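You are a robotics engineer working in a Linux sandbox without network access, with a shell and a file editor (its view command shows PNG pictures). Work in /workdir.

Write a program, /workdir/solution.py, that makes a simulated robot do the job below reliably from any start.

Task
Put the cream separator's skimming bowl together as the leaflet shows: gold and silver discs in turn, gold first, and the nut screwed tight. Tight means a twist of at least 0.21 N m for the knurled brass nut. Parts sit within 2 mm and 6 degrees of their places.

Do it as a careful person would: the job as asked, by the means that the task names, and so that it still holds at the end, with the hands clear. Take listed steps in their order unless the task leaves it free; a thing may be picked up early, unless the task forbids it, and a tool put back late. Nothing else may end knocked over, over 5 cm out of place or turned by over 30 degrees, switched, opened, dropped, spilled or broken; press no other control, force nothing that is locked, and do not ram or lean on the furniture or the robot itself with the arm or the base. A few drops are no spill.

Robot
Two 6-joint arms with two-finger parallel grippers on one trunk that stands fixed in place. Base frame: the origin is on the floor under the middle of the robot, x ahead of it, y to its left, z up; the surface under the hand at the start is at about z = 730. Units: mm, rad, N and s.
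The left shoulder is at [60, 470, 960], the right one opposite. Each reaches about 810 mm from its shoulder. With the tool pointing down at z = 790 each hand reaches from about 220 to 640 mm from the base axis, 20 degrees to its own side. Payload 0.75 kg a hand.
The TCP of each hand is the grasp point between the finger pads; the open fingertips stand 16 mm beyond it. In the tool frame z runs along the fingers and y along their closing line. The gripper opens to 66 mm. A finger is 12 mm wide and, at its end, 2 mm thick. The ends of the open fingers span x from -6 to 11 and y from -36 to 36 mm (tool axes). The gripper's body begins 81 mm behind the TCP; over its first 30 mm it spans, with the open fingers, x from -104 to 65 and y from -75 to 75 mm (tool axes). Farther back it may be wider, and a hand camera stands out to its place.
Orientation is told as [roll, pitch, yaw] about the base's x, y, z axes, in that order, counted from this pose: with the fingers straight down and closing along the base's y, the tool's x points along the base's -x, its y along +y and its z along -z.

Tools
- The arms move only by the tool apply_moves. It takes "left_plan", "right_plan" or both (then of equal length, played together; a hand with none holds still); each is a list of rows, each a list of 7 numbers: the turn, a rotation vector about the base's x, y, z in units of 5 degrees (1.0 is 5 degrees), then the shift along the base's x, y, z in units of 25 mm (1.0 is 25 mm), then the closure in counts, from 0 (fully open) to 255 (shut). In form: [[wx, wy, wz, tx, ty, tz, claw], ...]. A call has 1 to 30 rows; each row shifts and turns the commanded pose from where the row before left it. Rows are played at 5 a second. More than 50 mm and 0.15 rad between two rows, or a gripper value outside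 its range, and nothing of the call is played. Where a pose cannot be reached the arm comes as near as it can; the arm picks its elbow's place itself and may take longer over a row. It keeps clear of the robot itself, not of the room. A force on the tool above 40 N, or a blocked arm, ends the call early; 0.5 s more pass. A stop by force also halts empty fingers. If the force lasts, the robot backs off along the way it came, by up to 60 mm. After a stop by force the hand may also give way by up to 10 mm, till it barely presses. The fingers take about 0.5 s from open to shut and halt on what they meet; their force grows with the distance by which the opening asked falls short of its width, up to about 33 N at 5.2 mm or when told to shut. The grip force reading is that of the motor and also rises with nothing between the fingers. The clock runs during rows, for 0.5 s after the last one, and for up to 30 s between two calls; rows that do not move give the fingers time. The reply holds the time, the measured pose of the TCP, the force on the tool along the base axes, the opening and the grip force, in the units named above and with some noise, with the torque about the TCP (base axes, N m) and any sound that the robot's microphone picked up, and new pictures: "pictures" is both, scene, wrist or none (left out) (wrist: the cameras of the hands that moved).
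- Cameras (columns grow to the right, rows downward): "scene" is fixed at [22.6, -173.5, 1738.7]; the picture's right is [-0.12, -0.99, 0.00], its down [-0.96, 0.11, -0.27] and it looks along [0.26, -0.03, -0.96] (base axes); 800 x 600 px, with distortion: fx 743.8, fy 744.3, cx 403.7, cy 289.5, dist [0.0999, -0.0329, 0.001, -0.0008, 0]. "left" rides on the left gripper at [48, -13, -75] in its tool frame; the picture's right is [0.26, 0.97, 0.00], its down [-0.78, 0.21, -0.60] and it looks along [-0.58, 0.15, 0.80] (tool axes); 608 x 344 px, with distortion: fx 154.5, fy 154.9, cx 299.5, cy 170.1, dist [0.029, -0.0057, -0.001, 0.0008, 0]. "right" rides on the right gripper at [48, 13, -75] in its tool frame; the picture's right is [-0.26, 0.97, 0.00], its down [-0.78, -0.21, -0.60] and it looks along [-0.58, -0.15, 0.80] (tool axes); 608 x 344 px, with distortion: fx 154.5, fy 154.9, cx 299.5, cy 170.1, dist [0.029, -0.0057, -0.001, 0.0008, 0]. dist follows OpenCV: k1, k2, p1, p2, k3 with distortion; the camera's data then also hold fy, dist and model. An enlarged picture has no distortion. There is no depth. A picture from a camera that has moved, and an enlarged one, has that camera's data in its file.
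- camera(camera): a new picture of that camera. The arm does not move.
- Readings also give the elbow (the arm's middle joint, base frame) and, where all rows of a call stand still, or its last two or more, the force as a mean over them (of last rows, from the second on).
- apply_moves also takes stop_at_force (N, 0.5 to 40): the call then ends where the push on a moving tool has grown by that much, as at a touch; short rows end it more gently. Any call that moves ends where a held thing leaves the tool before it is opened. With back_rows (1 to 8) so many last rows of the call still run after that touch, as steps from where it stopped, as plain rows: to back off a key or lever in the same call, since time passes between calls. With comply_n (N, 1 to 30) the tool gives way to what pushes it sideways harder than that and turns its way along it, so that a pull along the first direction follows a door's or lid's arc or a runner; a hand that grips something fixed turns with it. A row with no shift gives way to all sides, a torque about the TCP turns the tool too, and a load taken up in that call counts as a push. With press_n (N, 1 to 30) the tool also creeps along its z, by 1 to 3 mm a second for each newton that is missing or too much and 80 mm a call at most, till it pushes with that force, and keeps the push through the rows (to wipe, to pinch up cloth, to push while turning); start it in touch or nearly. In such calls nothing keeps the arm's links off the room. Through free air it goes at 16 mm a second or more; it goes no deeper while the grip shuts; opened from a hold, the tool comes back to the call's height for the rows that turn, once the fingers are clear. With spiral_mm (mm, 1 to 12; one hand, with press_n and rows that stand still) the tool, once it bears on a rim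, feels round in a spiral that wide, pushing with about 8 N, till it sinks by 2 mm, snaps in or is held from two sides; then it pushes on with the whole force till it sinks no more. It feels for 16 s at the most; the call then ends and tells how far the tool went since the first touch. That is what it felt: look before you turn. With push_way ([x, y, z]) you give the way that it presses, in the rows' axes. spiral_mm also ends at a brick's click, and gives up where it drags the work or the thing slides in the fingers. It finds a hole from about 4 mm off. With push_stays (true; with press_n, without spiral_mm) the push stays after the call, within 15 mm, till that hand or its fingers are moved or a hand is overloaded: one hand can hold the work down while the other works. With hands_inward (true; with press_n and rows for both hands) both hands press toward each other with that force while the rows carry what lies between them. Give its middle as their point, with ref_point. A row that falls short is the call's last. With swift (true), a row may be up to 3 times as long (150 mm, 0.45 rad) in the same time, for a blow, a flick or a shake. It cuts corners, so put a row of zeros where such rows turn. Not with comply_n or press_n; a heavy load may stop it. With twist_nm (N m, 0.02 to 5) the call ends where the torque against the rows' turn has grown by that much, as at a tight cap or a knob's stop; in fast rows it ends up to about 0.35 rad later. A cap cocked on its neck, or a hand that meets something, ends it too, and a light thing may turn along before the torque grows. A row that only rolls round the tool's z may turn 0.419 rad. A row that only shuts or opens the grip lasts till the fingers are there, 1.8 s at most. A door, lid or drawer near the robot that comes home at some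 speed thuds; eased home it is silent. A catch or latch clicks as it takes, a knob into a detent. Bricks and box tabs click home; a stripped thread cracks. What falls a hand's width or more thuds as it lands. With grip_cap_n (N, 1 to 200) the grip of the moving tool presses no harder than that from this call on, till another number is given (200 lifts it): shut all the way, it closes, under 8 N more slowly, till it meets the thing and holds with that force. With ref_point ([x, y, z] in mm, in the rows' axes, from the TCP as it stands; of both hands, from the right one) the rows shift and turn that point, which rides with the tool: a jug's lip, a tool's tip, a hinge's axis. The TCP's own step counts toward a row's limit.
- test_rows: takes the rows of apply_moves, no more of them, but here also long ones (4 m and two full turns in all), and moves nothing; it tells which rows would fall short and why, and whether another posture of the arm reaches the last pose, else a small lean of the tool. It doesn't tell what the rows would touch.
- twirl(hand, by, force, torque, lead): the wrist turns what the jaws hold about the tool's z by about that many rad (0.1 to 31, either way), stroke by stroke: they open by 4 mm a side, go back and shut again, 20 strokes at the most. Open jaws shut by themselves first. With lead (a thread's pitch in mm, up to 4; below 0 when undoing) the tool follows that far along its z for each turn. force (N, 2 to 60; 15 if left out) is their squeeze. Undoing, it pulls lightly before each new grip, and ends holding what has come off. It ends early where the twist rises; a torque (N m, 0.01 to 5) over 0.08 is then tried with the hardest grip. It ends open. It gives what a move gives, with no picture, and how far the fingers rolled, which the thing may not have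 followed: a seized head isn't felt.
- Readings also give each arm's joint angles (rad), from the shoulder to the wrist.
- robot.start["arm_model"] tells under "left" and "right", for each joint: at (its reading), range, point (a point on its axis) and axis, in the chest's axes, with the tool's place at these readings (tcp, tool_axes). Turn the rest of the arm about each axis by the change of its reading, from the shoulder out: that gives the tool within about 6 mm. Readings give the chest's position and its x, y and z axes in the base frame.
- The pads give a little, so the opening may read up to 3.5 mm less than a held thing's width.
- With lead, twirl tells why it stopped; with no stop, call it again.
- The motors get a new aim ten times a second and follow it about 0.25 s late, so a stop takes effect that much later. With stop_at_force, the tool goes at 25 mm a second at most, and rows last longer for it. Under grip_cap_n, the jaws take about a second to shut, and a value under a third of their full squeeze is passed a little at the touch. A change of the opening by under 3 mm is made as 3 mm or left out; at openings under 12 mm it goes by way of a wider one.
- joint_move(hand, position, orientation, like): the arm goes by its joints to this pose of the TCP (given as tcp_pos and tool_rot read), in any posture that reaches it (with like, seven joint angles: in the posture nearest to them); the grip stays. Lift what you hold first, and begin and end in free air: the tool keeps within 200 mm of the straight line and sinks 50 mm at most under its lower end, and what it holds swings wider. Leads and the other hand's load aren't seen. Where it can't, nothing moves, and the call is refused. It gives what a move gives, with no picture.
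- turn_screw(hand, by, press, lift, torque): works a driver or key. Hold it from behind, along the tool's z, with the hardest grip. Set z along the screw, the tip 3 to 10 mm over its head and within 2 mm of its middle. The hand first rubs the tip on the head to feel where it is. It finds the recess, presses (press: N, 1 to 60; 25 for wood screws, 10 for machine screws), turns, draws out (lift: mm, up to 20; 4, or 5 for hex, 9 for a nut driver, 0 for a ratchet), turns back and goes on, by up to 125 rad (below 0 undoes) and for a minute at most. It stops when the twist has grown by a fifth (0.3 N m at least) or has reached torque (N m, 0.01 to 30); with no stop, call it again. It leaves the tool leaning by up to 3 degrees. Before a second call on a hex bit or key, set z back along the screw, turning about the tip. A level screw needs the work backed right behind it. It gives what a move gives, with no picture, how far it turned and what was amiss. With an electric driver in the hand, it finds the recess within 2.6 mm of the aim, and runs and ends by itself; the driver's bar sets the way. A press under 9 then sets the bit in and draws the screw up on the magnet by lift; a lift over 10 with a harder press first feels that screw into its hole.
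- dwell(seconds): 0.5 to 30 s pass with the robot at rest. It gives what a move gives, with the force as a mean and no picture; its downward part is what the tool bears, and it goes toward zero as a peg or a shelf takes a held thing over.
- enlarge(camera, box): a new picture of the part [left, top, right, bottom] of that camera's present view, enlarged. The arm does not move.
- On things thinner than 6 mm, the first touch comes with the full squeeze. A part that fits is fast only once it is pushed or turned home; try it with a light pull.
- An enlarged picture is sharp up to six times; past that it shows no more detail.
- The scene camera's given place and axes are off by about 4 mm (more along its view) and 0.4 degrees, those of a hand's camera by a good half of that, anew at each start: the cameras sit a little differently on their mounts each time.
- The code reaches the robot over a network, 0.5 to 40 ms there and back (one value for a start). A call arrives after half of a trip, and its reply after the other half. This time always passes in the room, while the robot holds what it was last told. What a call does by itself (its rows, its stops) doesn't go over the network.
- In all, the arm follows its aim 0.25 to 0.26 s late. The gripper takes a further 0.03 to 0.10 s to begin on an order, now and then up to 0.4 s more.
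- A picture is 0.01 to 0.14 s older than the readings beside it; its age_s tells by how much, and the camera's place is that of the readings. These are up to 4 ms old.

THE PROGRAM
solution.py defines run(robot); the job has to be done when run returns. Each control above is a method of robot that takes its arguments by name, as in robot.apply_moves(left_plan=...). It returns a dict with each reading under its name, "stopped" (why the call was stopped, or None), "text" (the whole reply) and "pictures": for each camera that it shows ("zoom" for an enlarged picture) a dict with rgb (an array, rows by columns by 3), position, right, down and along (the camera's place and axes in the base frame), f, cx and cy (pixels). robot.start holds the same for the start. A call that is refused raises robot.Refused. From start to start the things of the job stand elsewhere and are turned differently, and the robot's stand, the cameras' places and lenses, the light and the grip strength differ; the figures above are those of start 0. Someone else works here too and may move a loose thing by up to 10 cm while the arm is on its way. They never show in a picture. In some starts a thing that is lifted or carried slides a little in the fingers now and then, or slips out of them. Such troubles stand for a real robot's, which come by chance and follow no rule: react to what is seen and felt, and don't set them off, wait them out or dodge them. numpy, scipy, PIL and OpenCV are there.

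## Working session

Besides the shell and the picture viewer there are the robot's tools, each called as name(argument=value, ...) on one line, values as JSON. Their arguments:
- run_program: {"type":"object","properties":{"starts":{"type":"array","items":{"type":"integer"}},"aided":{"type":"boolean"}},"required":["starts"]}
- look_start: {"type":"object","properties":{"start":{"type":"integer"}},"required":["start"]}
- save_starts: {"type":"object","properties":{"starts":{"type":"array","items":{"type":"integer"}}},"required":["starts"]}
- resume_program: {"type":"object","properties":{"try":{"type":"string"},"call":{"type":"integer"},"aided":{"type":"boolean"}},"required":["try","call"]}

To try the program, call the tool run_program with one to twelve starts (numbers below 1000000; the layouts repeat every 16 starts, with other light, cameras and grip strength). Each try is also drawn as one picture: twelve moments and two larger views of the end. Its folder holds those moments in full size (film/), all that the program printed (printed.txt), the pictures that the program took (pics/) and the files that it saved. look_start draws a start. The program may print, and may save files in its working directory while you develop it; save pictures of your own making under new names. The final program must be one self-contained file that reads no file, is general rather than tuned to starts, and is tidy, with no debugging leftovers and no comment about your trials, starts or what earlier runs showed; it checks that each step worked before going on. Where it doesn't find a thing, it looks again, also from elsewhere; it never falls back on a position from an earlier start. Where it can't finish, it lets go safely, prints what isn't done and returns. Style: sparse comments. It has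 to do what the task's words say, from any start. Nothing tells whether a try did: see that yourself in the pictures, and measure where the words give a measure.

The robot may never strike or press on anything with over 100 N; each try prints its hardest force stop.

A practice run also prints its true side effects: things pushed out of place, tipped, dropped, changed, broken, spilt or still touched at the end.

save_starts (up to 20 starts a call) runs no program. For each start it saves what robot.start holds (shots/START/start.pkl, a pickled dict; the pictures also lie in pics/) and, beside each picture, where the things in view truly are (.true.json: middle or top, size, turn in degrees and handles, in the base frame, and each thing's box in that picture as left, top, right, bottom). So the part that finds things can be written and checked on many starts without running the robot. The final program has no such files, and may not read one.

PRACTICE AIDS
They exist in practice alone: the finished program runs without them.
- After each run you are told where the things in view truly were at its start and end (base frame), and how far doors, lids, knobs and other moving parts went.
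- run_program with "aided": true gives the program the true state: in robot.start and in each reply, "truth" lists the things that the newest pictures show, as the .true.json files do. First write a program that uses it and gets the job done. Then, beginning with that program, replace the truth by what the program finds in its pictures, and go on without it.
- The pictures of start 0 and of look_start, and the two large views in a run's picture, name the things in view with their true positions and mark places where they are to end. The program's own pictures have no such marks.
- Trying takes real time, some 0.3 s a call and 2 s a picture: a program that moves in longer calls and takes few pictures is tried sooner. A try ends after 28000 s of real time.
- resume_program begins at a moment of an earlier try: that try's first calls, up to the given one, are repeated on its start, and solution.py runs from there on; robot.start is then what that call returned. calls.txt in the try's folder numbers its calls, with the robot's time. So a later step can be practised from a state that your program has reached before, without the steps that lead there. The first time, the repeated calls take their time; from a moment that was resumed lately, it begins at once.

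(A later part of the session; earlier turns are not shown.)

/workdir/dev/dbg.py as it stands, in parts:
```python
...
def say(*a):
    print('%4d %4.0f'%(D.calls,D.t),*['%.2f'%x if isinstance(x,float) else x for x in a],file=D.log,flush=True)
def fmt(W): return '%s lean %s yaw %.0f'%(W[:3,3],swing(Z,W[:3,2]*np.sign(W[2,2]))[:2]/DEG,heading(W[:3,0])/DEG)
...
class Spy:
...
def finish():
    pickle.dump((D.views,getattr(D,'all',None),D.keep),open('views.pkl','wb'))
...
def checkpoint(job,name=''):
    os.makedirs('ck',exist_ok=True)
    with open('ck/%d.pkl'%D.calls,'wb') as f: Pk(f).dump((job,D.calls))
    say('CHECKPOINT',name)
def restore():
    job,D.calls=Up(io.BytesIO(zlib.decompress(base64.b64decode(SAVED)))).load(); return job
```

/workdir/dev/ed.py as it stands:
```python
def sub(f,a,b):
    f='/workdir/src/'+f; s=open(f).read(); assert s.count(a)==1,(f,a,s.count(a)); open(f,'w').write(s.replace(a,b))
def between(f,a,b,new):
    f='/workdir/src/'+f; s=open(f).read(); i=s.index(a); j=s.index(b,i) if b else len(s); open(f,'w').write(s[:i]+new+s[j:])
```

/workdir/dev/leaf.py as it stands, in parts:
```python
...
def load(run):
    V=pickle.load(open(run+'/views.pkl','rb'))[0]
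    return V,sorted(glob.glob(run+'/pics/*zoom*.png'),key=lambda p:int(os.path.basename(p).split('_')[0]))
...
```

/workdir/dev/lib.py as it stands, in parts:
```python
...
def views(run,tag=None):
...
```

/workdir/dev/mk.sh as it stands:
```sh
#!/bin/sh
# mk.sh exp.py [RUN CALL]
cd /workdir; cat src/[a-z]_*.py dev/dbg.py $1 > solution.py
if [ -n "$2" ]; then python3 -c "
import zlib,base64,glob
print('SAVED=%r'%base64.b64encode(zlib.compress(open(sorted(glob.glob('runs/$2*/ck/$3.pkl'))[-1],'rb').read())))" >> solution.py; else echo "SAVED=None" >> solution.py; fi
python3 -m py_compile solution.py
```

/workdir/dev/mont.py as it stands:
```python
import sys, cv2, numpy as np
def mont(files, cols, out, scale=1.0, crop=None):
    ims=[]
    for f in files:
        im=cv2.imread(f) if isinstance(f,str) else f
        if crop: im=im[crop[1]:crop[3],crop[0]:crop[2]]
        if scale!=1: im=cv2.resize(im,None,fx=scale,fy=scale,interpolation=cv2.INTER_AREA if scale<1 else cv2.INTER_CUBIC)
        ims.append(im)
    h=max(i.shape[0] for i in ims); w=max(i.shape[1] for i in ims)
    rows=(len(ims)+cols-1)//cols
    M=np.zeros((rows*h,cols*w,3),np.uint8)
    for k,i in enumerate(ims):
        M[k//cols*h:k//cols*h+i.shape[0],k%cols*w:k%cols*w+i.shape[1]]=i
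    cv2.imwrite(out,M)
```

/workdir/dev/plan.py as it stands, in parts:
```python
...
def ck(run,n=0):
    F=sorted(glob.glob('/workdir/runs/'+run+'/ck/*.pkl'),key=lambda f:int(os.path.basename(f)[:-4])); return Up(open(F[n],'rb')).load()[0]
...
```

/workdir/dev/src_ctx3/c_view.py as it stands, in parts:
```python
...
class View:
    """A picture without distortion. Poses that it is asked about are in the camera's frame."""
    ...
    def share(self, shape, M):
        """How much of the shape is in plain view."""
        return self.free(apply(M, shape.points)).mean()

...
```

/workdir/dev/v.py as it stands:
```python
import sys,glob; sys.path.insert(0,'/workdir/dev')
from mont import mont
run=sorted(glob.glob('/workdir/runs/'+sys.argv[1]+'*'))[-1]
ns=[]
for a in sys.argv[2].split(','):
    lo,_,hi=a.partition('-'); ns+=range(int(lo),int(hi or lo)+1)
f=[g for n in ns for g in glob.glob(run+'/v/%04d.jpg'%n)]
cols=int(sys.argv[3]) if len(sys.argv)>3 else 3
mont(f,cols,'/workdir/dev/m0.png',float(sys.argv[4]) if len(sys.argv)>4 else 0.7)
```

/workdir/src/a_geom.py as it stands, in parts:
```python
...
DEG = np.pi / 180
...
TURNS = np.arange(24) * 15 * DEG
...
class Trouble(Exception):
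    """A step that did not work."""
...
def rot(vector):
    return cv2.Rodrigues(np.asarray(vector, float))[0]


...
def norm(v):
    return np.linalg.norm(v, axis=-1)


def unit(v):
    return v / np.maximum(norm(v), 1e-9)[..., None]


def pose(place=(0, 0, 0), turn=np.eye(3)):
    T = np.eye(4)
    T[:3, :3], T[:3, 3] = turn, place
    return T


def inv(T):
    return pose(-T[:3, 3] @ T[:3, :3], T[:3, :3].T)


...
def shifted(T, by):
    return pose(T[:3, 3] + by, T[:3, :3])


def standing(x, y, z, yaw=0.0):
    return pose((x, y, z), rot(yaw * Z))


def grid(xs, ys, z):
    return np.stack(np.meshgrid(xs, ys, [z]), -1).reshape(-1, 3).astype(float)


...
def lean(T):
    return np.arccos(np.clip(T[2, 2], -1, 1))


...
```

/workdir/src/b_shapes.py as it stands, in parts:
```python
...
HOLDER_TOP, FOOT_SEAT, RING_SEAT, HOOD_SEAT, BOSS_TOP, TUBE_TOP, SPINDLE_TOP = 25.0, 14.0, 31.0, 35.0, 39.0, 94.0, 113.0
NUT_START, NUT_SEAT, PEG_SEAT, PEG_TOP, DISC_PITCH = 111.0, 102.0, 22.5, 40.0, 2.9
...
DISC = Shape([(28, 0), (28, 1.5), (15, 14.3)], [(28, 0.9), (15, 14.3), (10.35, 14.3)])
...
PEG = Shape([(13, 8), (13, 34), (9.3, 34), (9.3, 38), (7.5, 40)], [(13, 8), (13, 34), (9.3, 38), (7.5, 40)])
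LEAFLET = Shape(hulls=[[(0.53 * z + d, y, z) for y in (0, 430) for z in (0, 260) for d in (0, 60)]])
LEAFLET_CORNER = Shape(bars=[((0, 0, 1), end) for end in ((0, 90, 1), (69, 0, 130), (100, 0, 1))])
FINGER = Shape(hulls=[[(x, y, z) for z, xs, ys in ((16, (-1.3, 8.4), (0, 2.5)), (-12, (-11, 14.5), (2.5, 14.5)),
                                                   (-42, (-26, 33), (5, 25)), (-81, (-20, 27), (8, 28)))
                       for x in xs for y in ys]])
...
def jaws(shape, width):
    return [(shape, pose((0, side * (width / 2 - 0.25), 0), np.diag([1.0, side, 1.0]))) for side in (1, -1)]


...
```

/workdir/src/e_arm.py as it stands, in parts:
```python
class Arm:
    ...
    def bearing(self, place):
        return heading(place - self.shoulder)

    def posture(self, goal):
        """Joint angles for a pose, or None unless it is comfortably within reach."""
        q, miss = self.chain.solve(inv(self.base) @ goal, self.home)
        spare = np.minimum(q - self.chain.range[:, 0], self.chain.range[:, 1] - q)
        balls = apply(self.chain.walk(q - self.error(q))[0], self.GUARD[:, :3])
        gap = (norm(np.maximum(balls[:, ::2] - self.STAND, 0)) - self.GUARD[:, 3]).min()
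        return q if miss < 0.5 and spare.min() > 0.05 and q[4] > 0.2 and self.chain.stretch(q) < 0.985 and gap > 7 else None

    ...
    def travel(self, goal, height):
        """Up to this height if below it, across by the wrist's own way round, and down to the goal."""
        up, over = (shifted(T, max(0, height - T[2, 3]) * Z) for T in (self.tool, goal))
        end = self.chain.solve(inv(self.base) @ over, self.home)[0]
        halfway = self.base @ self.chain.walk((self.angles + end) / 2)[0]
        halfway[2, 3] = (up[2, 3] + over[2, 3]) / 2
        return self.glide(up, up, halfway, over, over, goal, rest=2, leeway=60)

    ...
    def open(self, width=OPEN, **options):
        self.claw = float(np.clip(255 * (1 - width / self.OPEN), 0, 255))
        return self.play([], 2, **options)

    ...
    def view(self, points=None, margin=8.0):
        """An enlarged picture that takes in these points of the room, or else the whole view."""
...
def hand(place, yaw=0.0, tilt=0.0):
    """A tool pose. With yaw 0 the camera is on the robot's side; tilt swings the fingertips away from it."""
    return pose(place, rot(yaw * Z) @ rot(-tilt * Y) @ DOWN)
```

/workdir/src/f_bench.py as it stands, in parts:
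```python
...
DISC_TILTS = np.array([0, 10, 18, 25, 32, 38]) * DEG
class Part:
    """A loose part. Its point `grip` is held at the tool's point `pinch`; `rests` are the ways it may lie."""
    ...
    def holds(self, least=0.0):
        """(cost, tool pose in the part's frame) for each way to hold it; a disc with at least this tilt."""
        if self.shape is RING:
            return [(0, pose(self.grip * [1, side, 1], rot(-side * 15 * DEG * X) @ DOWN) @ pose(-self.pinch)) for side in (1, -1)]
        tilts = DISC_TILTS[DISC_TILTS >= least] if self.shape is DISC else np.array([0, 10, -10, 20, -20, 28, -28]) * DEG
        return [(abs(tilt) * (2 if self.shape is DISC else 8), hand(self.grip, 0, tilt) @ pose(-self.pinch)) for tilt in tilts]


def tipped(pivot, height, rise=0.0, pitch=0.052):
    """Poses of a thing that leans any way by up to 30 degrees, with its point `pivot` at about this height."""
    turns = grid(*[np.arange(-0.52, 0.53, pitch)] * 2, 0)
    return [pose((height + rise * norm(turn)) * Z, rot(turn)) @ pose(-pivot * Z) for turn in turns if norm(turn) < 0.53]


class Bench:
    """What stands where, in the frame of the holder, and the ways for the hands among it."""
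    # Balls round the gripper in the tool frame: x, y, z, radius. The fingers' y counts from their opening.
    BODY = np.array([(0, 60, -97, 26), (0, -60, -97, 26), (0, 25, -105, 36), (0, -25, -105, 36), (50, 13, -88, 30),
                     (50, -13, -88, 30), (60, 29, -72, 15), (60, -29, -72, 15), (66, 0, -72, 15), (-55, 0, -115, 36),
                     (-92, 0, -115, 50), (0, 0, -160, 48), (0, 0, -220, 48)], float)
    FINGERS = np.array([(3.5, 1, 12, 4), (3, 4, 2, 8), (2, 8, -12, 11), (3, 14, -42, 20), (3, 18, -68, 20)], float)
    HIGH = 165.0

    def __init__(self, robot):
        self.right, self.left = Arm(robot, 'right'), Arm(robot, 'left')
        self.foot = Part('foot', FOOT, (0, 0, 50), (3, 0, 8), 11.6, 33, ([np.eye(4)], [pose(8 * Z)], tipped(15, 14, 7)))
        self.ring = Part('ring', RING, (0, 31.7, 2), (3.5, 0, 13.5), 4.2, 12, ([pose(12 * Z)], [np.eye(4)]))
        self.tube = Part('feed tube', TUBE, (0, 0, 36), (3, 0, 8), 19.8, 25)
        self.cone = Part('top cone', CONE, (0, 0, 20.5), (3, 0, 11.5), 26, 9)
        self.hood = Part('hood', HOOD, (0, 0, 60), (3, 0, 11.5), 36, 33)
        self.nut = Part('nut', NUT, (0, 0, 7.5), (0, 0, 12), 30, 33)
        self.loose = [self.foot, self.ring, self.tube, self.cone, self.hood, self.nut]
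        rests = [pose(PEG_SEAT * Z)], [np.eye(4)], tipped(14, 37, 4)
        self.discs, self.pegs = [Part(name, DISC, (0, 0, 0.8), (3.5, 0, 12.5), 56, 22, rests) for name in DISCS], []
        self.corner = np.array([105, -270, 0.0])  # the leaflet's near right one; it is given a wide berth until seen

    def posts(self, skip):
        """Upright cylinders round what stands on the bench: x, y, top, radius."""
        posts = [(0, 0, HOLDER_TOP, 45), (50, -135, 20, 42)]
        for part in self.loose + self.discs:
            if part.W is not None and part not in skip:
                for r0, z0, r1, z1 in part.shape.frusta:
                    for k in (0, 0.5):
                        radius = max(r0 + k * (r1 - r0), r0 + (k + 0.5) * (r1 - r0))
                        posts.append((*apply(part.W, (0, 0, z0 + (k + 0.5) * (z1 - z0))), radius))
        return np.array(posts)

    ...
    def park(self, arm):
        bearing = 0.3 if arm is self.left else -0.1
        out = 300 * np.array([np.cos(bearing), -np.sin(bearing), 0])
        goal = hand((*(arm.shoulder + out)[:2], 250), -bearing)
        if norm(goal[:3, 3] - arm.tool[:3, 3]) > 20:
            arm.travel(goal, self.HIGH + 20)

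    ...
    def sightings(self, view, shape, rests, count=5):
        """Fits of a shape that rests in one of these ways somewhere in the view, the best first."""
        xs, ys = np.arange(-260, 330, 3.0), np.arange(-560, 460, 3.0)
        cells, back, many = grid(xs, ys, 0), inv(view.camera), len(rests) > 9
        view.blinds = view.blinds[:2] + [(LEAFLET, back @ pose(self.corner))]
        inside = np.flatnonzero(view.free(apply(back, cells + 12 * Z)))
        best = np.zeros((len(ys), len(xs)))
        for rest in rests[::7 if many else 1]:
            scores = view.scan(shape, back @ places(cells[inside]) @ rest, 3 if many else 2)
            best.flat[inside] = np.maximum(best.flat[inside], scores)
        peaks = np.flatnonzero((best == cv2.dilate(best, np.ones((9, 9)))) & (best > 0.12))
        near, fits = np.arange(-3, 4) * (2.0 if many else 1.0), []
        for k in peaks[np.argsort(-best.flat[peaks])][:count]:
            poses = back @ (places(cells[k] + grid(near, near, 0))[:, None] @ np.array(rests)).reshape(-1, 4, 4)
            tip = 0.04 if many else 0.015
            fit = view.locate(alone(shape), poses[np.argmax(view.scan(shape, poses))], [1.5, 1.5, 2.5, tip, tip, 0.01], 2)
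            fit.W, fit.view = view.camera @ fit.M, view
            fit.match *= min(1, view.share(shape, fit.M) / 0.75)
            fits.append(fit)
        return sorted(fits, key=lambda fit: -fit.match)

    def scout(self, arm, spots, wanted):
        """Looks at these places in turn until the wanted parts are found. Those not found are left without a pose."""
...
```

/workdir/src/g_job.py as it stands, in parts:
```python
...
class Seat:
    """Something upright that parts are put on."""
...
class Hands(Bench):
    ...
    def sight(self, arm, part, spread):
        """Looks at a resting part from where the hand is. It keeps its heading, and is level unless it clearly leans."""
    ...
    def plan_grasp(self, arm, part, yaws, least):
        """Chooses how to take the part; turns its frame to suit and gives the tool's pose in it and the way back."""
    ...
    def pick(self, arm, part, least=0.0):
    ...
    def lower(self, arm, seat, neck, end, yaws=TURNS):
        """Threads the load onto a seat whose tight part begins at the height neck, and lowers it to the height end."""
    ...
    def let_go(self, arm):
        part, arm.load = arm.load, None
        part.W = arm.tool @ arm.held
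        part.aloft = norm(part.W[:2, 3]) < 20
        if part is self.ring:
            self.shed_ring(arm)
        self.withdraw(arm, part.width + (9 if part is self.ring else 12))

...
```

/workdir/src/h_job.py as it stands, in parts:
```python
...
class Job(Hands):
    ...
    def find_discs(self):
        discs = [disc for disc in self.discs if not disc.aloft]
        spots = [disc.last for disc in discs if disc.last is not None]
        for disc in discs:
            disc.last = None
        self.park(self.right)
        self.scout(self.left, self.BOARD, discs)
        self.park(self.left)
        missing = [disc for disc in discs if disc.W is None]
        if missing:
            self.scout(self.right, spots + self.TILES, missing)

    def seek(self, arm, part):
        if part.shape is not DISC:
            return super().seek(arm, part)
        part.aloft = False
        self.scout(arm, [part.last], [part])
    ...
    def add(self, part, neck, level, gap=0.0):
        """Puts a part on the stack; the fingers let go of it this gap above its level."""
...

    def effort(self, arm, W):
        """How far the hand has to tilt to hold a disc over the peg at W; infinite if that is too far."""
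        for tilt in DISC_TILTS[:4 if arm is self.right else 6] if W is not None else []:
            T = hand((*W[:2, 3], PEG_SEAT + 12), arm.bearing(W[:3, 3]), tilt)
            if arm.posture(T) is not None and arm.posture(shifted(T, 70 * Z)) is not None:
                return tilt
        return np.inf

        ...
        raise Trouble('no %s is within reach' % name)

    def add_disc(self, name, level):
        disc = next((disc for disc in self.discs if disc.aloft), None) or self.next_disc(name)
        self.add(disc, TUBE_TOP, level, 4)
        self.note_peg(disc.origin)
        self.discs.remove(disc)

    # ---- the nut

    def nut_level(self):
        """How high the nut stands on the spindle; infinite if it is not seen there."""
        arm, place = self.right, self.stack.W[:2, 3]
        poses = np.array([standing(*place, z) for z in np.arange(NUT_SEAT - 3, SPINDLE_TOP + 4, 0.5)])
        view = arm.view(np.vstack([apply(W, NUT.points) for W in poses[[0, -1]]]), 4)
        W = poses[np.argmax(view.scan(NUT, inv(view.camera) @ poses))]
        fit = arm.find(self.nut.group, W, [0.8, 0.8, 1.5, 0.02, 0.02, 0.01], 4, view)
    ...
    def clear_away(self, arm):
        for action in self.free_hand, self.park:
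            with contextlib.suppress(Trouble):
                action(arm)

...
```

```bash
cd /workdir; for d in runs/044*; do echo $d $(ls $d/ck | sort -n | tail -1); grep "TRUTH" $d/log.txt | cut -c17- | sed 's/  */ /g' | tr '\n' ';'; echo; grep "DROP" $d/log.txt | awk '{printf "%s%s ",substr($4,1,1),$5}'; echo; done; python3 - <<'EOF'
import cv2,glob,numpy as np,os
ims=[cv2.imread(sorted(glob.glob(d+'/pics/*_zoom.png'),key=lambda f:int(os.path.basename(f).split('_')[0]))[-1]) for d in sorted(glob.glob('runs/044*'))]
print([i.shape for i in ims])
ims=[cv2.resize(i,(608,346)) for i in ims]
cv2.imwrite('dev/m0.png',np.hstack([i[20:300,60:560] for i in ims]))
EOF
```

```text
runs/044_start13 251.pkl
gold [-63.6 112.9 30. ] 33;silv [-151.6 112.7 30. ] 34;gold [-134.9 284.1 29. ] 0;silv [ 34.6 183.4 30. ] 34;gold [-66.3 100.8 29. ] 0;silv [ -2.1 171.4 32. ] 40;gold [22.9 92. 31. ] 34;silv [-93.6 152.1 16. ] 0;gold [ 38.6 265.5 29. ] 0;
r12 r8 gdisc r4 r4 r9 gdisc r9 gdisc 
runs/044_start3 257.pkl
gold [-13.2 54.9 6.7] 180;silv [-56.5 88.8 6.7] 180;gold [-120.4 146. 30.7] 35;silv [ 51.4 236.7 31.7] 35;gold [27.3 79.1 6.7] 0;silv [-39.3 154.4 30.7] 32;gold [ 55.6 147.6 29.7] 0;silv [-119.8 231. 29.7] 0;gold [ 52. 321.7 29.7] 0;
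r8 r7 sdisc gdisc r11 gdisc l9 l2 l12 
runs/044_start5 308.pkl
gold [-23.6 225.3 30.8] 34;silv [-110.1 140.9 29.8] 0;gold [-107. 313.9 29.8] 0;silv [ 74.8 157.9 32.8] 41;gold [-3.8 91.4 20.8] 9;silv [-20. 312.3 29.8] 0;gold [ 63.9 132.8 31.8] 35;silv [-10.7 75.4 9.8] 5;gold [ 67. 309.8 29.8] 0;
r12 r7 r4 r6 r6 r4 r8 l5 l6 
[(346, 608, 3), (346, 608, 3), (346, 608, 3)]
```

View /workdir/dev/m0.png

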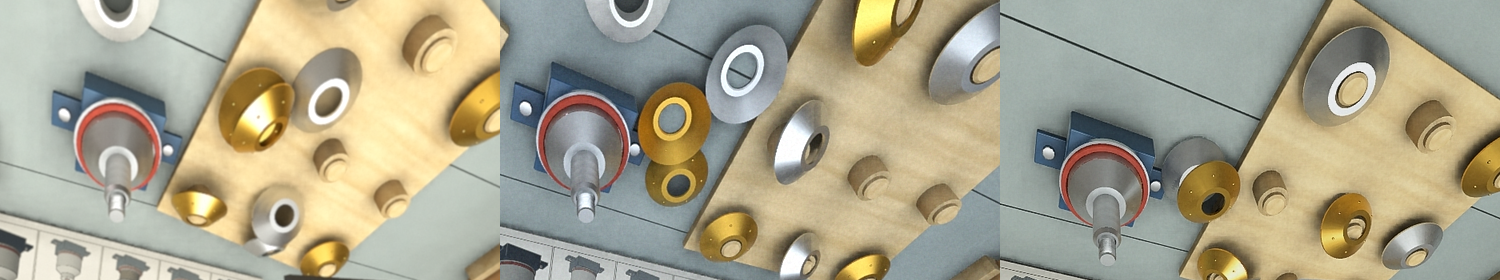

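```bash
cd /workdir; for d in runs/044_start13 runs/044_start3; do grep -B3 "DROP.*TROUBLE" $d/log.txt | sed 's/lean //; s/yaw //; s/  */ /g; s/\[ /[/g' | cut -c1-120; done; grep -h LEAFLET runs/044*/log.txt
```

```text
 174 300 DROP right 8 silver disc [-132.3 195. 23.1] [-32.3 80.8 153.2]
 176 302 v53 DISC m 0.39 n 150 [-56. 96.2 23.2] [-0.2 -0.3] 60 d [-0.2 -2.7 0.8]
 178 307 NOTE astray [1.05, 0.12, 1.76, -0.3, 1.17, 1.25] [1.21, 0.31, 1.5, -0.31, 1.3, 1.28] [-135.2 92.5 240.4] [-3.3 
 178 307 DROP gold disc TROUBLE the right arm does not follow
--
 225 365 TEXT apply_moves ['heard: thud']
 227 368 DROP right 9 silver disc [39.7 172.1 23.7] [45. 178.7 159. ]
 228 371 NOTE astray [1.08, 0.76, 1.08, 0.02, 1.01, -0.13] [1.17, 0.86, 0.86, 0.08, 1.13, -0.16] [-122.6 269. 143.5] [16
 228 371 DROP gold disc TROUBLE the right arm does not follow
--
 245 392 TEXT apply_moves ['heard: thud']
 248 396 DROP right 9 silver disc [-35.6 269.3 23.5] [-0.3 94.1 160.6]
 249 401 NOTE astray [-0.02, -0.11, 1.86, 0.01, 1.41, -0.01] [0.02, -0.3, 2.07, 0.08, 1.36, -0.05] [-78.7 -295.1 275.5] 
 249 401 DROP gold disc TROUBLE the right arm does not follow
 176 342 HELD [3.1 -0.2 12. ] [0.2 1.1] 180 [-1.2 -3.5 23.5]
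 180 349 DROP right 7 silver disc [-136.1 151.7 23.4] [-40.5 64. 154.6]
 181 352 NOTE astray [1.08, 0.72, 1.14, -0.05, 1.08, -0.15] [1.2, 0.86, 0.86, -0.06, 1.21, -0.13] [-111.8 239.9 143.3] [
 181 352 DROP silver disc TROUBLE the right arm does not follow
 186 358 v53 DISC m 0.88 n 135 [38.5 158.9 24. ] [0.4 -0.5] 45 d [-0.4 -3. 0.9]
 187 361 NOTE astray [0.76, 1.0, 0.77, -0.07, 1.13, 0.05] [0.92, 0.9, 0.99, -0.08, 1.03, 0.12] [35.6 149.4 84.6] [8.2 -7
 187 361 DROP gold disc TROUBLE the right arm does not follow
--
 203 382 TEXT apply_moves ['heard: thud']
 206 386 DROP right 11 gold disc [-52.1 242.3 23.8] [-48.6 -13.6 148.2]
 207 390 NOTE astray [-0.04, -0.24, 2.09, -0.06, 1.21, -0.06] [0.18, -0.31, 2.18, -0.05, 1.21, 0.06] [-85.9 -269.6 245.6
 207 390 DROP gold disc TROUBLE the right arm does not follow
  17   32 LEAFLET [ 113.5 -204.     0. ] 0.87 0.56
  17   32 LEAFLET [ 110.5 -141.     0. ] 0.70 0.45
  17   33 LEAFLET [ 113.5 -225.     0. ] 0.73 0.53
```

```bash
cd /workdir; cp -r src dev/src_ctx6a; cat > /tmp/e4.py <<'EOF'
import sys; sys.path.insert(0,'dev')
from ed import *
between('f_bench.py','def tipped(','class Bench','''def tipped(pivot, height, rise=0.0, pitch=0.052, most=0.52):
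    """Poses of a thing that leans any way by up to `most` rad, with its point `pivot` at about this height."""
    turns = grid(*[np.arange(-most, most + 0.01, pitch)] * 2, 0)
    return [pose((height + rise * norm(turn)) * Z, rot(turn)) @ pose(-pivot * Z) for turn in turns if norm(turn) < most + 0.01]


def pegged(W):
    """Whether a disc at W sits properly on a peg."""
    return W is not None and abs(W[2, 3] - PEG_SEAT) < 7 and lean(W) < 10 * DEG


''')
sub('f_bench.py',"rests = [pose(PEG_SEAT * Z)], [np.eye(4)], tipped(14, 37, 4)","rests = [pose(PEG_SEAT * Z)], [pose(4 * Z)], tipped(0, 7, 27, 0.075, 0.75)")
sub('f_bench.py','''        return [(abs(tilt) * (2 if self.shape is DISC else 8), hand(self.grip, 0, tilt) @ pose(-self.pinch)) for tilt in tilts]
''','''        flat = self.shape is DISC and self.W[2, 3] < 12  # then the fingertips only just touch what it lies on
        return [(abs(tilt) * (2 if self.shape is DISC else 8), hand(self.grip + flat * (1.2 + 4 * tilt) * Z, 0, tilt) @ pose(-self.pinch))
                for tilt in tilts]
''')
sub('f_bench.py','''        for part in self.loose + self.discs:
            if part.W is not None and part not in skip:
                for r0''','''        posts += [(*peg.W[:2, 3], *size) for peg in self.pegs if peg.W is not None for size in ((PEG_TOP - 3, 13), (6, 42))]
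        for part in self.loose + self.discs:
            if part.W is not None and part not in skip:
                for r0''')
sub('h_job.py','''            self.scout(self.right, spots + self.TILES, missing)
''','''            self.scout(self.right, spots + self.TILES, missing)
        for W in filter(pegged, [disc.W for disc in discs]):
            if all(norm((peg.W - W)[:2, 3]) > 30 for peg in self.pegs if peg.W is not None):
                self.pegs.append(Part('peg', PEG))
                self.pegs[-1].W = standing(*W[:2, 3], 0)
''')
between('h_job.py','    def effort(self','    # ---- the nut','''    def effort(self, arm, thing):
        """How far the hand has to tilt to hold a disc on this peg or where it is; infinite if it cannot."""
        W = thing.W
        if thing.shape is DISC and W is not None and not pegged(W):
            with contextlib.suppress(NoWay):
                self.plan_grasp(arm, thing, TURNS, 0)
                return 0.0
        elif W is not None:
            for tilt in DISC_TILTS[:4 if arm is self.right else 6]:
                T = hand((*W[:2, 3], PEG_SEAT + 12), arm.bearing(W[:3, 3]), tilt)
                if arm.posture(T) is not None and arm.posture(shifted(T, 70 * Z)) is not None:
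                    return tilt
        return np.inf

    def both_efforts(self, thing):
        return self.effort(self.left, thing) + self.effort(self.right, thing)

    def pass_on(self, disc):
        """The left hand moves a disc to a free peg that both hands reach. False if there is none."""
        arm, others = self.left, [other.W for other in self.discs if other.W is not None and other is not disc]
        for _ in range(2):
            free = [peg for peg in self.pegs if peg.W is None or all(norm((W - peg.W)[:2, 3]) > 56 for W in others)]
            peg = min(free, key=self.both_efforts, default=None)
            if peg is None or self.both_efforts(peg) == np.inf:
                return False
            tilt = max(self.effort(arm, peg), self.effort(arm, disc))
            arm.travel(hand((*peg.W[:2, 3], PEG_SEAT + 82), arm.bearing(peg.W[:3, 3]), tilt), self.HIGH - 15)
            if norm((disc.W - peg.W)[:2, 3]) < 40 or self.sight(arm, peg, 5):
                break
            say('NOTE', 'peg not seen')
            self.scout(arm, self.BOARD, free)
        else:
            return False
        self.pick(arm, disc, tilt)
        floor = peg.W[2, 3]
        self.lower(arm, Seat(peg.group, peg.W, floor + PEG_TOP), floor + PEG_TOP, floor + PEG_SEAT - 0.5)
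        self.let_go(arm)
        disc.W = shifted(peg.W, PEG_SEAT * Z)
        return True

    def next_disc(self, name):
        """A disc of this kind within the right hand's reach: a fallen one first, else one that frees a peg for both hands."""
        if any(disc.last is not None for disc in self.discs):
            self.find_discs()
        for attempt in range(3):
            far = [disc for disc in self.discs if self.effort(self.right, disc) == np.inf]
            near = [disc for disc in self.discs if disc.name == name and disc not in far]
            if near:
                return min(near, key=lambda disc: (pegged(disc.W), self.both_efforts(disc)))
            far = [disc for disc in far if self.effort(self.left, disc) < np.inf]
            if attempt or all(disc.name != name for disc in far):
                self.find_discs()
                far = [disc for disc in self.discs if self.effort(self.right, disc) == np.inf > self.effort(self.left, disc)]
            self.park(self.right)
            for disc in sorted(far, key=lambda disc: disc.name != name):
                if not self.pass_on(disc):
                    break
            self.park(self.left)
        raise Trouble('no %s is within reach' % name)

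    def add_disc(self, name, level):
        disc = next((disc for disc in self.discs if disc.aloft), None) or self.next_disc(name)
        self.add(disc, TUBE_TOP, level, 4)
        self.discs.remove(disc)

''')
EOF
python3 /tmp/e4.py; cat > dev/x12.py <<'EOF'


def run(robot):
    robot=Spy(robot)
    try:
        b=restore()
        for d in b.discs:
            d.rests=[pose(PEG_SEAT * Z)], [pose(4 * Z)], tipped(0, 7, 27, 0.075, 0.75)
            W=d.origin if d.origin is not None else d.W
            if W is not None and all(norm((p.W-W)[:2,3])>30 for p in b.pegs): p=Part('peg',PEG); p.W=standing(*W[:2,3],0); b.pegs.append(p)
        b.right.mishaps=[]; b.left.mishaps=[]
        b.find_discs(); checkpoint(b); k=0
        for d in sorted(b.discs,key=lambda d:-99 if d.W is None else -d.W[2,3]):
            if d.W is None or pegged(d.W): continue
            say('STEP',d.name,fmt(d.W),b.effort(b.right,d),b.effort(b.left,d))
            try:
                if b.effort(b.right,d)==np.inf:
                    b.park(b.right); say('PASS',b.pass_on(d)); b.park(b.left); continue
                b.add(d,TUBE_TOP,BOSS_TOP+(k+1)*DISC_PITCH,4); b.discs.remove(d); k+=1
            except Trouble as e:
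                say('NOTE',e); b.clear_away(b.left); b.clear_away(b.right)
        b.clear_away(b.right)
    except Exception: traceback.print_exc()
    finish()
EOF
dev/mk.sh dev/x12.py 044_start13 251
```

```text
(no output)
```

resume_program(try="044_start13", call=251)

```text
start 13: the program ran to its end; ended at 702 s after 45 calls; force stops 0; side effects: none; picture: runs/045_start13/film.png
truly, at the start (base frame, mm): bowl foot with spindle middle [331.0, -415.0, 779.0], turned 92.0 degrees; red sealing ring middle [332.0, -313.0, 744.0], turned -80.0 degrees; feed tube middle [461.0, -420.0, 757.0], turned 10.0 degrees; gold cone disc middle [361.0, 25.0, 760.0], turned -98.0 degrees; silver cone disc middle [263.0, -50.0, 760.0], turned -98.0 degrees; gold cone disc middle [287.0, 122.0, 760.0], turned -98.0 degrees; silver cone disc middle [448.0, 13.0, 760.0], turned -98.0 degrees; gold cone disc middle [350.0, -62.0, 760.0], turned -98.0 degrees; silver cone disc middle [373.0, 111.0, 760.0], turned -98.0 degrees; gold cone disc middle [436.0, -73.0, 760.0], turned -98.0 degrees; silver cone disc middle [275.0, 36.0, 760.0], turned -98.0 degrees; gold cone disc middle [459.0, 99.0, 760.0], turned -98.0 degrees; white top cone middle [322.0, -178.0, 743.0], turned -84.0 degrees; bowl hood middle [467.0, -506.0, 763.0], turned -175.0 degrees; knurled brass nut middle [250.0, -491.0, 737.0], turned -3.0 degrees; pegged draining board middle [361.0, 25.0, 750.0], turned -98.0 degrees
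truly, at the end (base frame, mm): bowl foot with spindle middle [405.0, -160.0, 793.0], turned 90.0 degrees; red sealing ring middle [405.0, -159.0, 763.0], turned -120.0 degrees; feed tube middle [405.0, -159.0, 796.0], turned 86.0 degrees; gold cone disc middle [353.0, -52.0, 761.0], turned 0.0 degrees; silver cone disc middle [265.0, -50.0, 761.0], turned -92.0 degrees; gold cone disc middle [286.0, 121.0, 760.0], turned -98.0 degrees; silver cone disc middle [453.0, 16.0, 761.0], turned -89.0 degrees; gold cone disc middle [350.0, -64.0, 760.0], turned -98.0 degrees; silver cone disc middle [416.0, 5.0, 763.0], turned -92.0 degrees; gold cone disc middle [439.0, -75.0, 762.0], turned -88.0 degrees; silver cone disc middle [324.0, -12.0, 747.0], turned -106.0 degrees; gold cone disc middle [459.0, 98.0, 760.0], turned -98.0 degrees; white top cone middle [322.0, -178.0, 743.0], turned -84.0 degrees; bowl hood middle [467.0, -506.0, 763.0], turned -175.0 degrees; knurled brass nut middle [250.0, -491.0, 737.0], turned -3.0 degrees; short end board middle [405.0, 395.0, 769.0], turned -90.0 degrees
solution.py:713: RuntimeWarning: invalid value encountered in multiply
  return pose(place, rot(yaw * Z) @ rot(-tilt * Y) @ DOWN)
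  r = _umath_linalg.det(a, signature=signature)
Traceback (most recent call last):
  File "solution.py", line 1668, in run
    b.park(b.right); say('PASS',b.pass_on(d)); b.park(b.left); continue
                                ~~~~~~~~~^^^
  File "solution.py", line 1404, in pass_on
    arm.travel(hand((*peg.W[:2, 3], PEG_SEAT + 82), arm.bearing(peg.W[:3, 3]), tilt), self.HIGH - 15)
    ~~~~~~~~~~^^^^^^^^^^^^^^^^^^^^^^^^^^^^^^^^^^^^^^^^^^^^^^^^^^^^^^^^^^^^^^^^^^^^^^^^^^^^^^^^^^^^^^^
  File "solution.py", line 589, in travel
    end = self.chain.solve(inv(self.base) @ over, self.home)[0]
          ~~~~~~~~~~~~~~~~^^^^^^^^^^^^^^^^^^^^^^^^^^^^^^^^^^
  File "solution.py", line 471, in solve
    miss = np.r_[goal[:3, 3] - T[:3, 3], rotvec(goal[:3, :3] @ T[:3, :3].T)] * lever
                                         ~~~~~~^^^^^^^^^^^^^^^^^^^^^^^^^^^^
  File "solution.py", line 40, in rotvec
    return Rotation.from_matrix(matrix).as_rotvec()
           ~~~~~~~~~~~~~~~~~~~~^^^^^^^^
  File "scipy/spatial/transform/_rotation.pyx", line 1159, in scipy.spatial.transform._rotation.Rotation.from_matrix
numpy.linalg.LinAlgError: SVD did not converge
```

```bash
cd /workdir; grep -v "  v[0-9]" runs/045*/log.txt | sed 's/lean //; s/yaw //; s/  */ /g; s/\[ /[/g' | cut -c1-420; python3 - <<'EOF'
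import cv2,glob,numpy as np,os
F=sorted(glob.glob('runs/045_start13/pics/*_zoom.png'),key=lambda f:int(os.path.basename(f).split('_')[0])); print(len(F),F[0])
ims=[cv2.imread(f) for f in F[:2]]
cv2.imwrite('dev/m0.png',np.hstack(ims))
EOF
```

```text
 263 489 SCOUT left 6 gold [-120 282 23 0] 0.97; gold [53 259 23 0] 0.95; gold [-53 104 23 32] 0.90; silv [-143 108 25 34] 0.84; silv [-82 150 10 4] 0.81; silv [16 166 27 39] 0.79; silv [144 244 27 45] 0.77; gold [31 85 24 34] 0.74;
 290 677 SCOUT right 13 gold [65 -476 28 46] 0.60;
 290 677 CHECKPOINT 
 290 677 STEP gold disc [65. -476. 28.3] [1.6 45.5] 2 0.00 inf
 291 693 NOTE astray [-0.35, 1.12, 0.47, -0.15, 2.15, -0.25] [-0.32, 0.95, 0.93, -0.07, 1.88, -0.25] [79.3 -465.2 102.1] [3.2 35.3] 178
 291 693 NOTE the right arm does not follow
 294 696 NOTE astray [-0.34, 1.09, 0.61, -0.11, 2.05, -0.16] [-0.32, 0.98, 0.84, -0.07, 1.95, -0.25] [86.7 -465.8 112.4] [3.4 35.8] 177
 295 700 STEP silver disc [144.2 244. 27.5] [-0.1 44.6] -0 inf inf
19 runs/045_start13/pics/286_zoom.png
```

View /workdir/dev/m0.png

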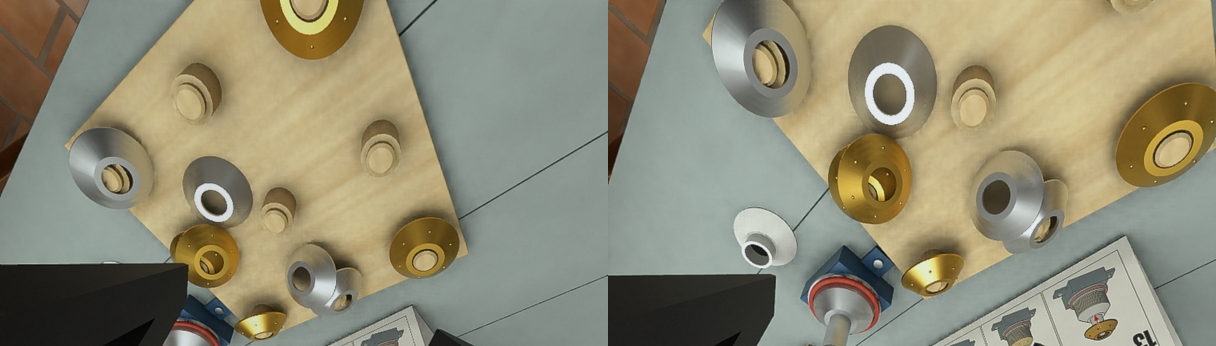

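```bash
cd /workdir; cat > dev/det.py <<'EOF'
from plan import *
def lv(run):
    run=sorted(glob.glob('/workdir/runs/'+run+'*'))[-1]
    V=pickle.load(open(run+'/views.pkl','rb'))[0]; F=sorted(glob.glob(run+'/pics/*_zoom.png'),key=lambda f:int(f.split('/')[-1].split('_')[0]))
    out=[]
    for d,f in zip(V,F):
        v=View(dict(rgb=cv2.imread(f)[...,::-1],f=d['f'],cx=d['centre'][0],cy=d['centre'][1]),d['camera'],[(s,inv(d['eye'])@T) for s,T in jaws(FINGER,d['width'])]); v.d=d; out.append(v)
    return out
if __name__=='__main__':
    b=ck('045_start13',0); d=b.discs[0]; vs=lv('045')
    for i in (0,1,2,4,7,10,13,14,16):
        v=vs[i]; o=[]; t=time.time()
        for r in d.rests[1:]:
            for f in b.sightings(v,DISC,r,12):
                if f.match>0.52: o.append('%s%s l%.0f o%.0f n%d %.2f;'%('FT'[len(r)>1],f.W[:3,3].round().astype(int),lean(f.W)/DEG,np.arccos(unit(inv(f.M)[:3,3])[2])/DEG,f.count,f.match))
        print(i,'%.0fs'%(time.time()-t),*o)
EOF
cd dev; python3 det.py | sed 's/  */ /g; s/\[ /[/g'
```

```text
0 12s F[-80 146 6] l0 o31 n137 0.76; T[-53 104 23] l32 o21 n137 0.90; T[-143 108 25] l34 o23 n150 0.84; T[16 166 26] l39 o35 n133 0.70; T[-15 47 26] l41 o88 n113 0.68; T[-82 152 12] l7 o39 n131 0.68; T[64 256 10] l4 o31 n138 0.59;
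1 11s F[-81 148 7] l0 o17 n150 0.72; T[-53 104 23] l32 o20 n150 0.77; T[144 244 27] l45 o88 n95 0.77; T[16 166 26] l39 o22 n150 0.75; T[31 85 24] l34 o66 n134 0.74; T[-82 150 11] l3 o20 n150 0.74; T[61 259 10] l4 o29 n132 0.60; T[-144 108 26] l38 o23 n136 0.56;
2 11s F[-80 144 5] l0 o40 n131 0.71; T[-80 146 8] l1 o40 n131 0.78; T[143 438 28] l43 o88 n104 0.73; T[16 166 27] l40 o44 n136 0.71; T[143 415 28] l43 o88 n130 0.65; T[-143 107 20] l28 o34 n112 0.60; T[64 252 10] l4 o37 n133 0.59;
4 10s F[-81 147 5] l0 o28 n127 0.70; T[-53 104 23] l32 o9 n150 0.86; T[-80 150 10] l4 o31 n121 0.78; T[16 166 27] l42 o41 n129 0.73; T[151 355 27] l46 o82 n105 0.53;
7 11s F[-84 -17 2] l0 o13 n133 0.60; T[-53 106 23] l32 o56 n123 0.80; T[17 169 26] l40 o20 n136 0.74; T[32 86 23] l34 o67 n133 0.67; T[83 -78 27] l46 o87 n130 0.57;
10 11s F[-79 149 5] l0 o31 n138 0.58; T[-54 103 24] l34 o55 n136 0.71; T[-144 106 23] l33 o51 n137 0.64; T[-85 148 12] l9 o37 n131 0.60; T[0 80 28] l45 o87 n130 0.57;
13 8s T[32 88 24] l34 o55 n100 0.73;
14 12s T[-51 106 22] l32 o69 n133 0.64;
16 10s
```

```bash
cd /workdir; cat > /tmp/e5.py <<'EOF'
import sys; sys.path.insert(0,'dev')
from ed import *
sub('f_bench.py',"fit.match *= min(1, view.share(shape, fit.M) / 0.75)","fit.match *= min(1, view.share(shape, fit.M) / 0.75) * (unit(inv(fit.M)[:3, 3])[2] > 0.3)  # edge-on it is like any line")
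sub('b_shapes.py',"for y in (0, 430)","for y in (0, 470)")
EOF
python3 /tmp/e5.py; sed -i 's/^                if b.effort(b.right,d)==np.inf:/                if b.effort(b.right,d)==np.inf==b.effort(b.left,d): continue\n&/; s/^        b.find_discs(); checkpoint(b); k=0/        b.TILES=[]; b.find_discs(); checkpoint(b); k=0/' dev/x12.py; dev/mk.sh dev/x12.py 044_start13 251
```

```text
(no output)
```

resume_program(try="044_start13", call=251)

```text
start 13: the program ran to its end; ended at 822 s after 190 calls; force stops 0; side effects: none; picture: runs/046_start13/film.png
truly, at the start (base frame, mm): bowl foot with spindle middle [331.0, -415.0, 779.0], turned 92.0 degrees; red sealing ring middle [332.0, -313.0, 744.0], turned -80.0 degrees; feed tube middle [461.0, -420.0, 757.0], turned 10.0 degrees; gold cone disc middle [361.0, 25.0, 760.0], turned -98.0 degrees; silver cone disc middle [263.0, -50.0, 760.0], turned -98.0 degrees; gold cone disc middle [287.0, 122.0, 760.0], turned -98.0 degrees; silver cone disc middle [448.0, 13.0, 760.0], turned -98.0 degrees; gold cone disc middle [350.0, -62.0, 760.0], turned -98.0 degrees; silver cone disc middle [373.0, 111.0, 760.0], turned -98.0 degrees; gold cone disc middle [436.0, -73.0, 760.0], turned -98.0 degrees; silver cone disc middle [275.0, 36.0, 760.0], turned -98.0 degrees; gold cone disc middle [459.0, 99.0, 760.0], turned -98.0 degrees; white top cone middle [322.0, -178.0, 743.0], turned -84.0 degrees; bowl hood middle [467.0, -506.0, 763.0], turned -175.0 degrees; knurled brass nut middle [250.0, -491.0, 737.0], turned -3.0 degrees; pegged draining board middle [361.0, 25.0, 750.0], turned -98.0 degrees
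truly, at the end (base frame, mm): bowl foot with spindle middle [405.0, -160.0, 793.0], turned 90.0 degrees; red sealing ring middle [405.0, -159.0, 763.0], turned -120.0 degrees; feed tube middle [406.0, -159.0, 796.0], turned 86.0 degrees; gold cone disc middle [323.0, -235.0, 737.0], turned 19.0 degrees; silver cone disc middle [406.0, -159.0, 782.0], turned -97.0 degrees; gold cone disc middle [286.0, 123.0, 760.0], turned -98.0 degrees; silver cone disc middle [452.0, 18.0, 761.0], turned -90.0 degrees; gold cone disc middle [345.0, -222.0, 747.0], turned -90.0 degrees; silver cone disc middle [406.0, -159.0, 779.0], turned -64.0 degrees; gold cone disc middle [435.0, -73.0, 760.0], turned -95.0 degrees; silver cone disc middle [325.0, -12.0, 747.0], turned -105.0 degrees; gold cone disc middle [459.0, 99.0, 760.0], turned -98.0 degrees; white top cone middle [319.0, -176.0, 743.0], turned -85.0 degrees; bowl hood middle [467.0, -506.0, 763.0], turned -175.0 degrees; knurled brass nut middle [250.0, -491.0, 737.0], turned -3.0 degrees; short end board middle [405.0, 395.0, 769.0], turned -90.0 degrees
```

```bash
cd /workdir; cat > dev/q.sh <<'EOF'
#!/bin/sh
# q.sh RUN [width] : log without views
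grep -v "  v[0-9]\|TEXT\|CHECKP\|HOVER\|INSIDE\| AT " runs/$1*/log.txt | sed 's/lean //g; s/yaw //g; s/  */ /g; s/\[ /[/g; s/; the commanded.*//' | cut -c1-${2:-120}
EOF
chmod +x dev/q.sh; dev/q.sh 046
```

```text
 263 486 SCOUT left 6 gold [-120 281 23 0] 0.97; gold [53 259 23 0] 0.95; gold [-53 104 23 32] 0.92; silv [-81 150 9 2] 
 278 588 SCOUT right 7
 278 588 STEP silver disc [16. 165.9 26.9] [7.5 -38.5] -4 0.00 0.00
 287 611 GRIP silver disc 54.00 21.10
 290 614 HELD [4.2 -0.1 13.8] [-0.5 0.1] 180 [0.9 0.1 28.8]
 302 630 END -0.34 silver disc [0.1 0.6 45.6] [-1. 1.3] 45 [-1.3, -0.7, 1.2]
 306 633 SEATED silver disc 41.90 0.76 [0.5 0.5 42.8] [0.1 -0.5] -0
 306 633 STEP silver disc [-143.2 107.7 24.6] [-25.1 23.4] -5 0.00 0.00
 316 646 GRIP silver disc 54.50 20.30
 319 649 HELD [3.6 -0.1 10.8] [0.6 10.4] -179 [-1.5 -2. 27.9]
 331 665 END 0.98 silver disc [1. 1.8 49.8] [-0.4 1.4] 45 [-1.7, -0.6, 5.3]
 335 668 SEATED silver disc 44.80 0.70 [0.5 0.9 45.9] [0.1 -0.3] -0
 335 668 STEP gold disc [30.3 84.6 24.1] [3.7 33.9] 1 0.00 inf
 344 681 GRIP gold disc 54.00 21.20
 347 684 HELD [3.9 -0.2 11.9] [0.4 37.4] 180 [0. -0.8 28.1]
 348 690 NOTE astray [0.53, 0.12, 2.06, 0.82, 0.47, -1.09] [0.62, 0.22, 2.09, 1.01, 0.38, -1.3] [-17.9 12.4 153.3] [35.6
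 348 690 NOTE the right arm does not follow
 361 712 STEP gold disc [-52.7 103.7 22.7] [-30.9 7.5] -2 0.00 0.00
 370 726 GRIP gold disc 54.00 21.40
 373 729 HELD [3.9 -0.4 12. ] [-0.7 17.7] 179 [-1.6 -3.3 25.6]
 381 739 NOTE held up gold disc 25.24 [4.8 4.4 99.2] [0.7 -0.9] 45 [-2.7, -0.7, 16.7]
 383 741 NOTE moved in the fingers [4.5 -0.1 5.5] [-0.9 10.4] 179
 391 750 NOTE the gold disc slips out of the fingers
 397 760 STEP silver disc [-80.7 149.6 9.4] [2.4 -0.1] -0 0.00 0.00
 410 777 GRIP silver disc 53.00 21.90
 413 780 HELD [5.4 -0.2 17.4] [0.6 9.3] 179 [-0.2 0.9 27.4]
 421 790 NOTE held up silver disc 23.64 [3.6 3. 97.6] [0. -0.4] 44 [-1.6, -3.4, 15.7]
 423 792 NOTE moved in the fingers [5.7 -0.4 12.8] [-0.2 37.9] 178
 426 797 NOTE astray [0.74, 0.16, 2.13, -0.73, 0.23, 1.0] [0.8, 0.24, 2.11, -0.91, 0.27, 1.2] [-1.3 -0.5 142. ] [17.9 -3
 426 797 NOTE the right arm does not follow
```

```bash
cd /workdir; awk '$1>=347 && $1<=383' runs/046*/log.txt | sed 's/lean //g; s/yaw //g; s/  */ /g; s/\[ /[/g; s/; the commanded.*//' | cut -c1-125
```

```text
 347 684 v22 DISC m 0.87 n 121 [30.6 83.5 52.9] [-7.2 -2.9] 167 d [0.6 -0.4 -0.1]
 347 684 HELD [3.9 -0.2 11.9] [0.4 37.4] 180 [0. -0.8 28.1]
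 348 690 NOTE astray [0.53, 0.12, 2.06, 0.82, 0.47, -1.09] [0.62, 0.22, 2.09, 1.01, 0.38, -1.3] [-17.9 12.4 153.3] [35.6 -16.
 348 690 NOTE the right arm does not follow
 361 712 STEP gold disc [-52.7 103.7 22.7] [-30.9 7.5] -2 0.00 0.00
 363 717 v23 DISC m 0.81 n 133 [-54.6 104.1 24.5] [-31. 8.3] 75 d [-1.9 0.4 1.7]
 365 720 v24 DISC m 0.83 n 138 [-55. 103.9 24.9] [-31.2 8.5] 75 d [-0.4 -0.2 0.4]
 367 722 v25 DISC m 0.81 n 135 [-55.2 103.8 24.8] [-31.4 8.5] 75 d [-0.3 -0.1 -0.1]
 369 724 AT gold disc [0.6 -0.8 -0.6]
 370 726 GRIP gold disc 54.00 21.40
 373 729 v26 DISC m 0.82 n 124 [-57.1 101.6 50.5] [-14. 4.9] -106 d [0.5 0.3 0.3]
 373 729 HELD [3.9 -0.4 12. ] [-0.7 17.7] 179 [-1.6 -3.3 25.6]
 375 733 v27 DISC m 0.84 n 124 [-13.2 -7.8 143.5] [10.8 -13.7] -136 d [0. 0. -0.1]
 377 735 v28 DISC m 0.83 n 124 [0.1 0.4 125.7] [11.6 -13.1] -136 d [0. 0. -0.]
 378 735 v29 RING+TUBE+DISC m 0.38 n 382 [0.3 1. 0.7] [-0. 0.1] -0 d [0.2 0.9 0.7]
 381 739 HOVER gold disc [4.8 4.4 99.2] [0.7 -0.9] 45 [0.1 0.1] False
 381 739 NOTE held up gold disc 25.24 [4.8 4.4 99.2] [0.7 -0.9] 45 [-2.7, -0.7, 16.7]
 383 741 v30 DISC m 0.36 n 124 [-2.9 -2.5 118.4] [10.6 -12.1] -135 d [-0.9 -1.1 0.2]
 383 741 v31 DISC m 0.42 n 125 [-1.4 -0.4 122.1] [18.1 -20.1] -135 d [-0.4 -0.1 0.3]
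 383 741 v32 DISC m 0.30 n 122 [-4.7 -3.5 124.3] [10.4 -12.4] -135 d [0.2 0.6 2.9]
 383 741 v33 DISC m 0.81 n 124 [-4.2 -2.9 124.3] [16.1 -18. ] -135 d [-1.8 -1.3 1.9]
 383 741 NOTE moved in the fingers [4.5 -0.1 5.5] [-0.9 10.4] 179
```

```bash
cd /workdir; awk '$1>=410 && $1<=423' runs/046*/log.txt | sed 's/lean //g; s/yaw //g; s/  */ /g; s/\[ /[/g; s/; the commanded.*//' | cut -c1-110 | grep "  *v[0-9]\|HOVER" | head -6; python3 dev/v.py 046 26,29,33,41,42,44 3 0.7
```

```text
 413 780 v40 DISC m 0.90 n 117 [-73.2 152.6 43.2] [9.8 -5.3] -121 d [2.1 3.1 0.1]
 415 784 v41 DISC m 0.87 n 117 [-12.4 -2. 147.7] [6.9 -5.9] -136 d [0. 0. -0.1]
 417 785 v42 DISC m 0.87 n 117 [-0.9 0.4 132.1] [7.1 -6.2] -136 d [0. 0. -0.]
 418 785 v43 RING+TUBE+DISC m 0.50 n 301 [-0. 0.5 0.9] [-0. 0.] 0 d [-0.1 0.3 0.9]
 421 790 HOVER silver disc [3.6 3. 97.6] [0. -0.4] 44 [-0. 0.5] False
 423 792 v44 DISC m 0.15 n 117 [-1.4 -1. 124.3] [6.7 -6.3] -136 d [-0.2 -0.1 -0.3]
```

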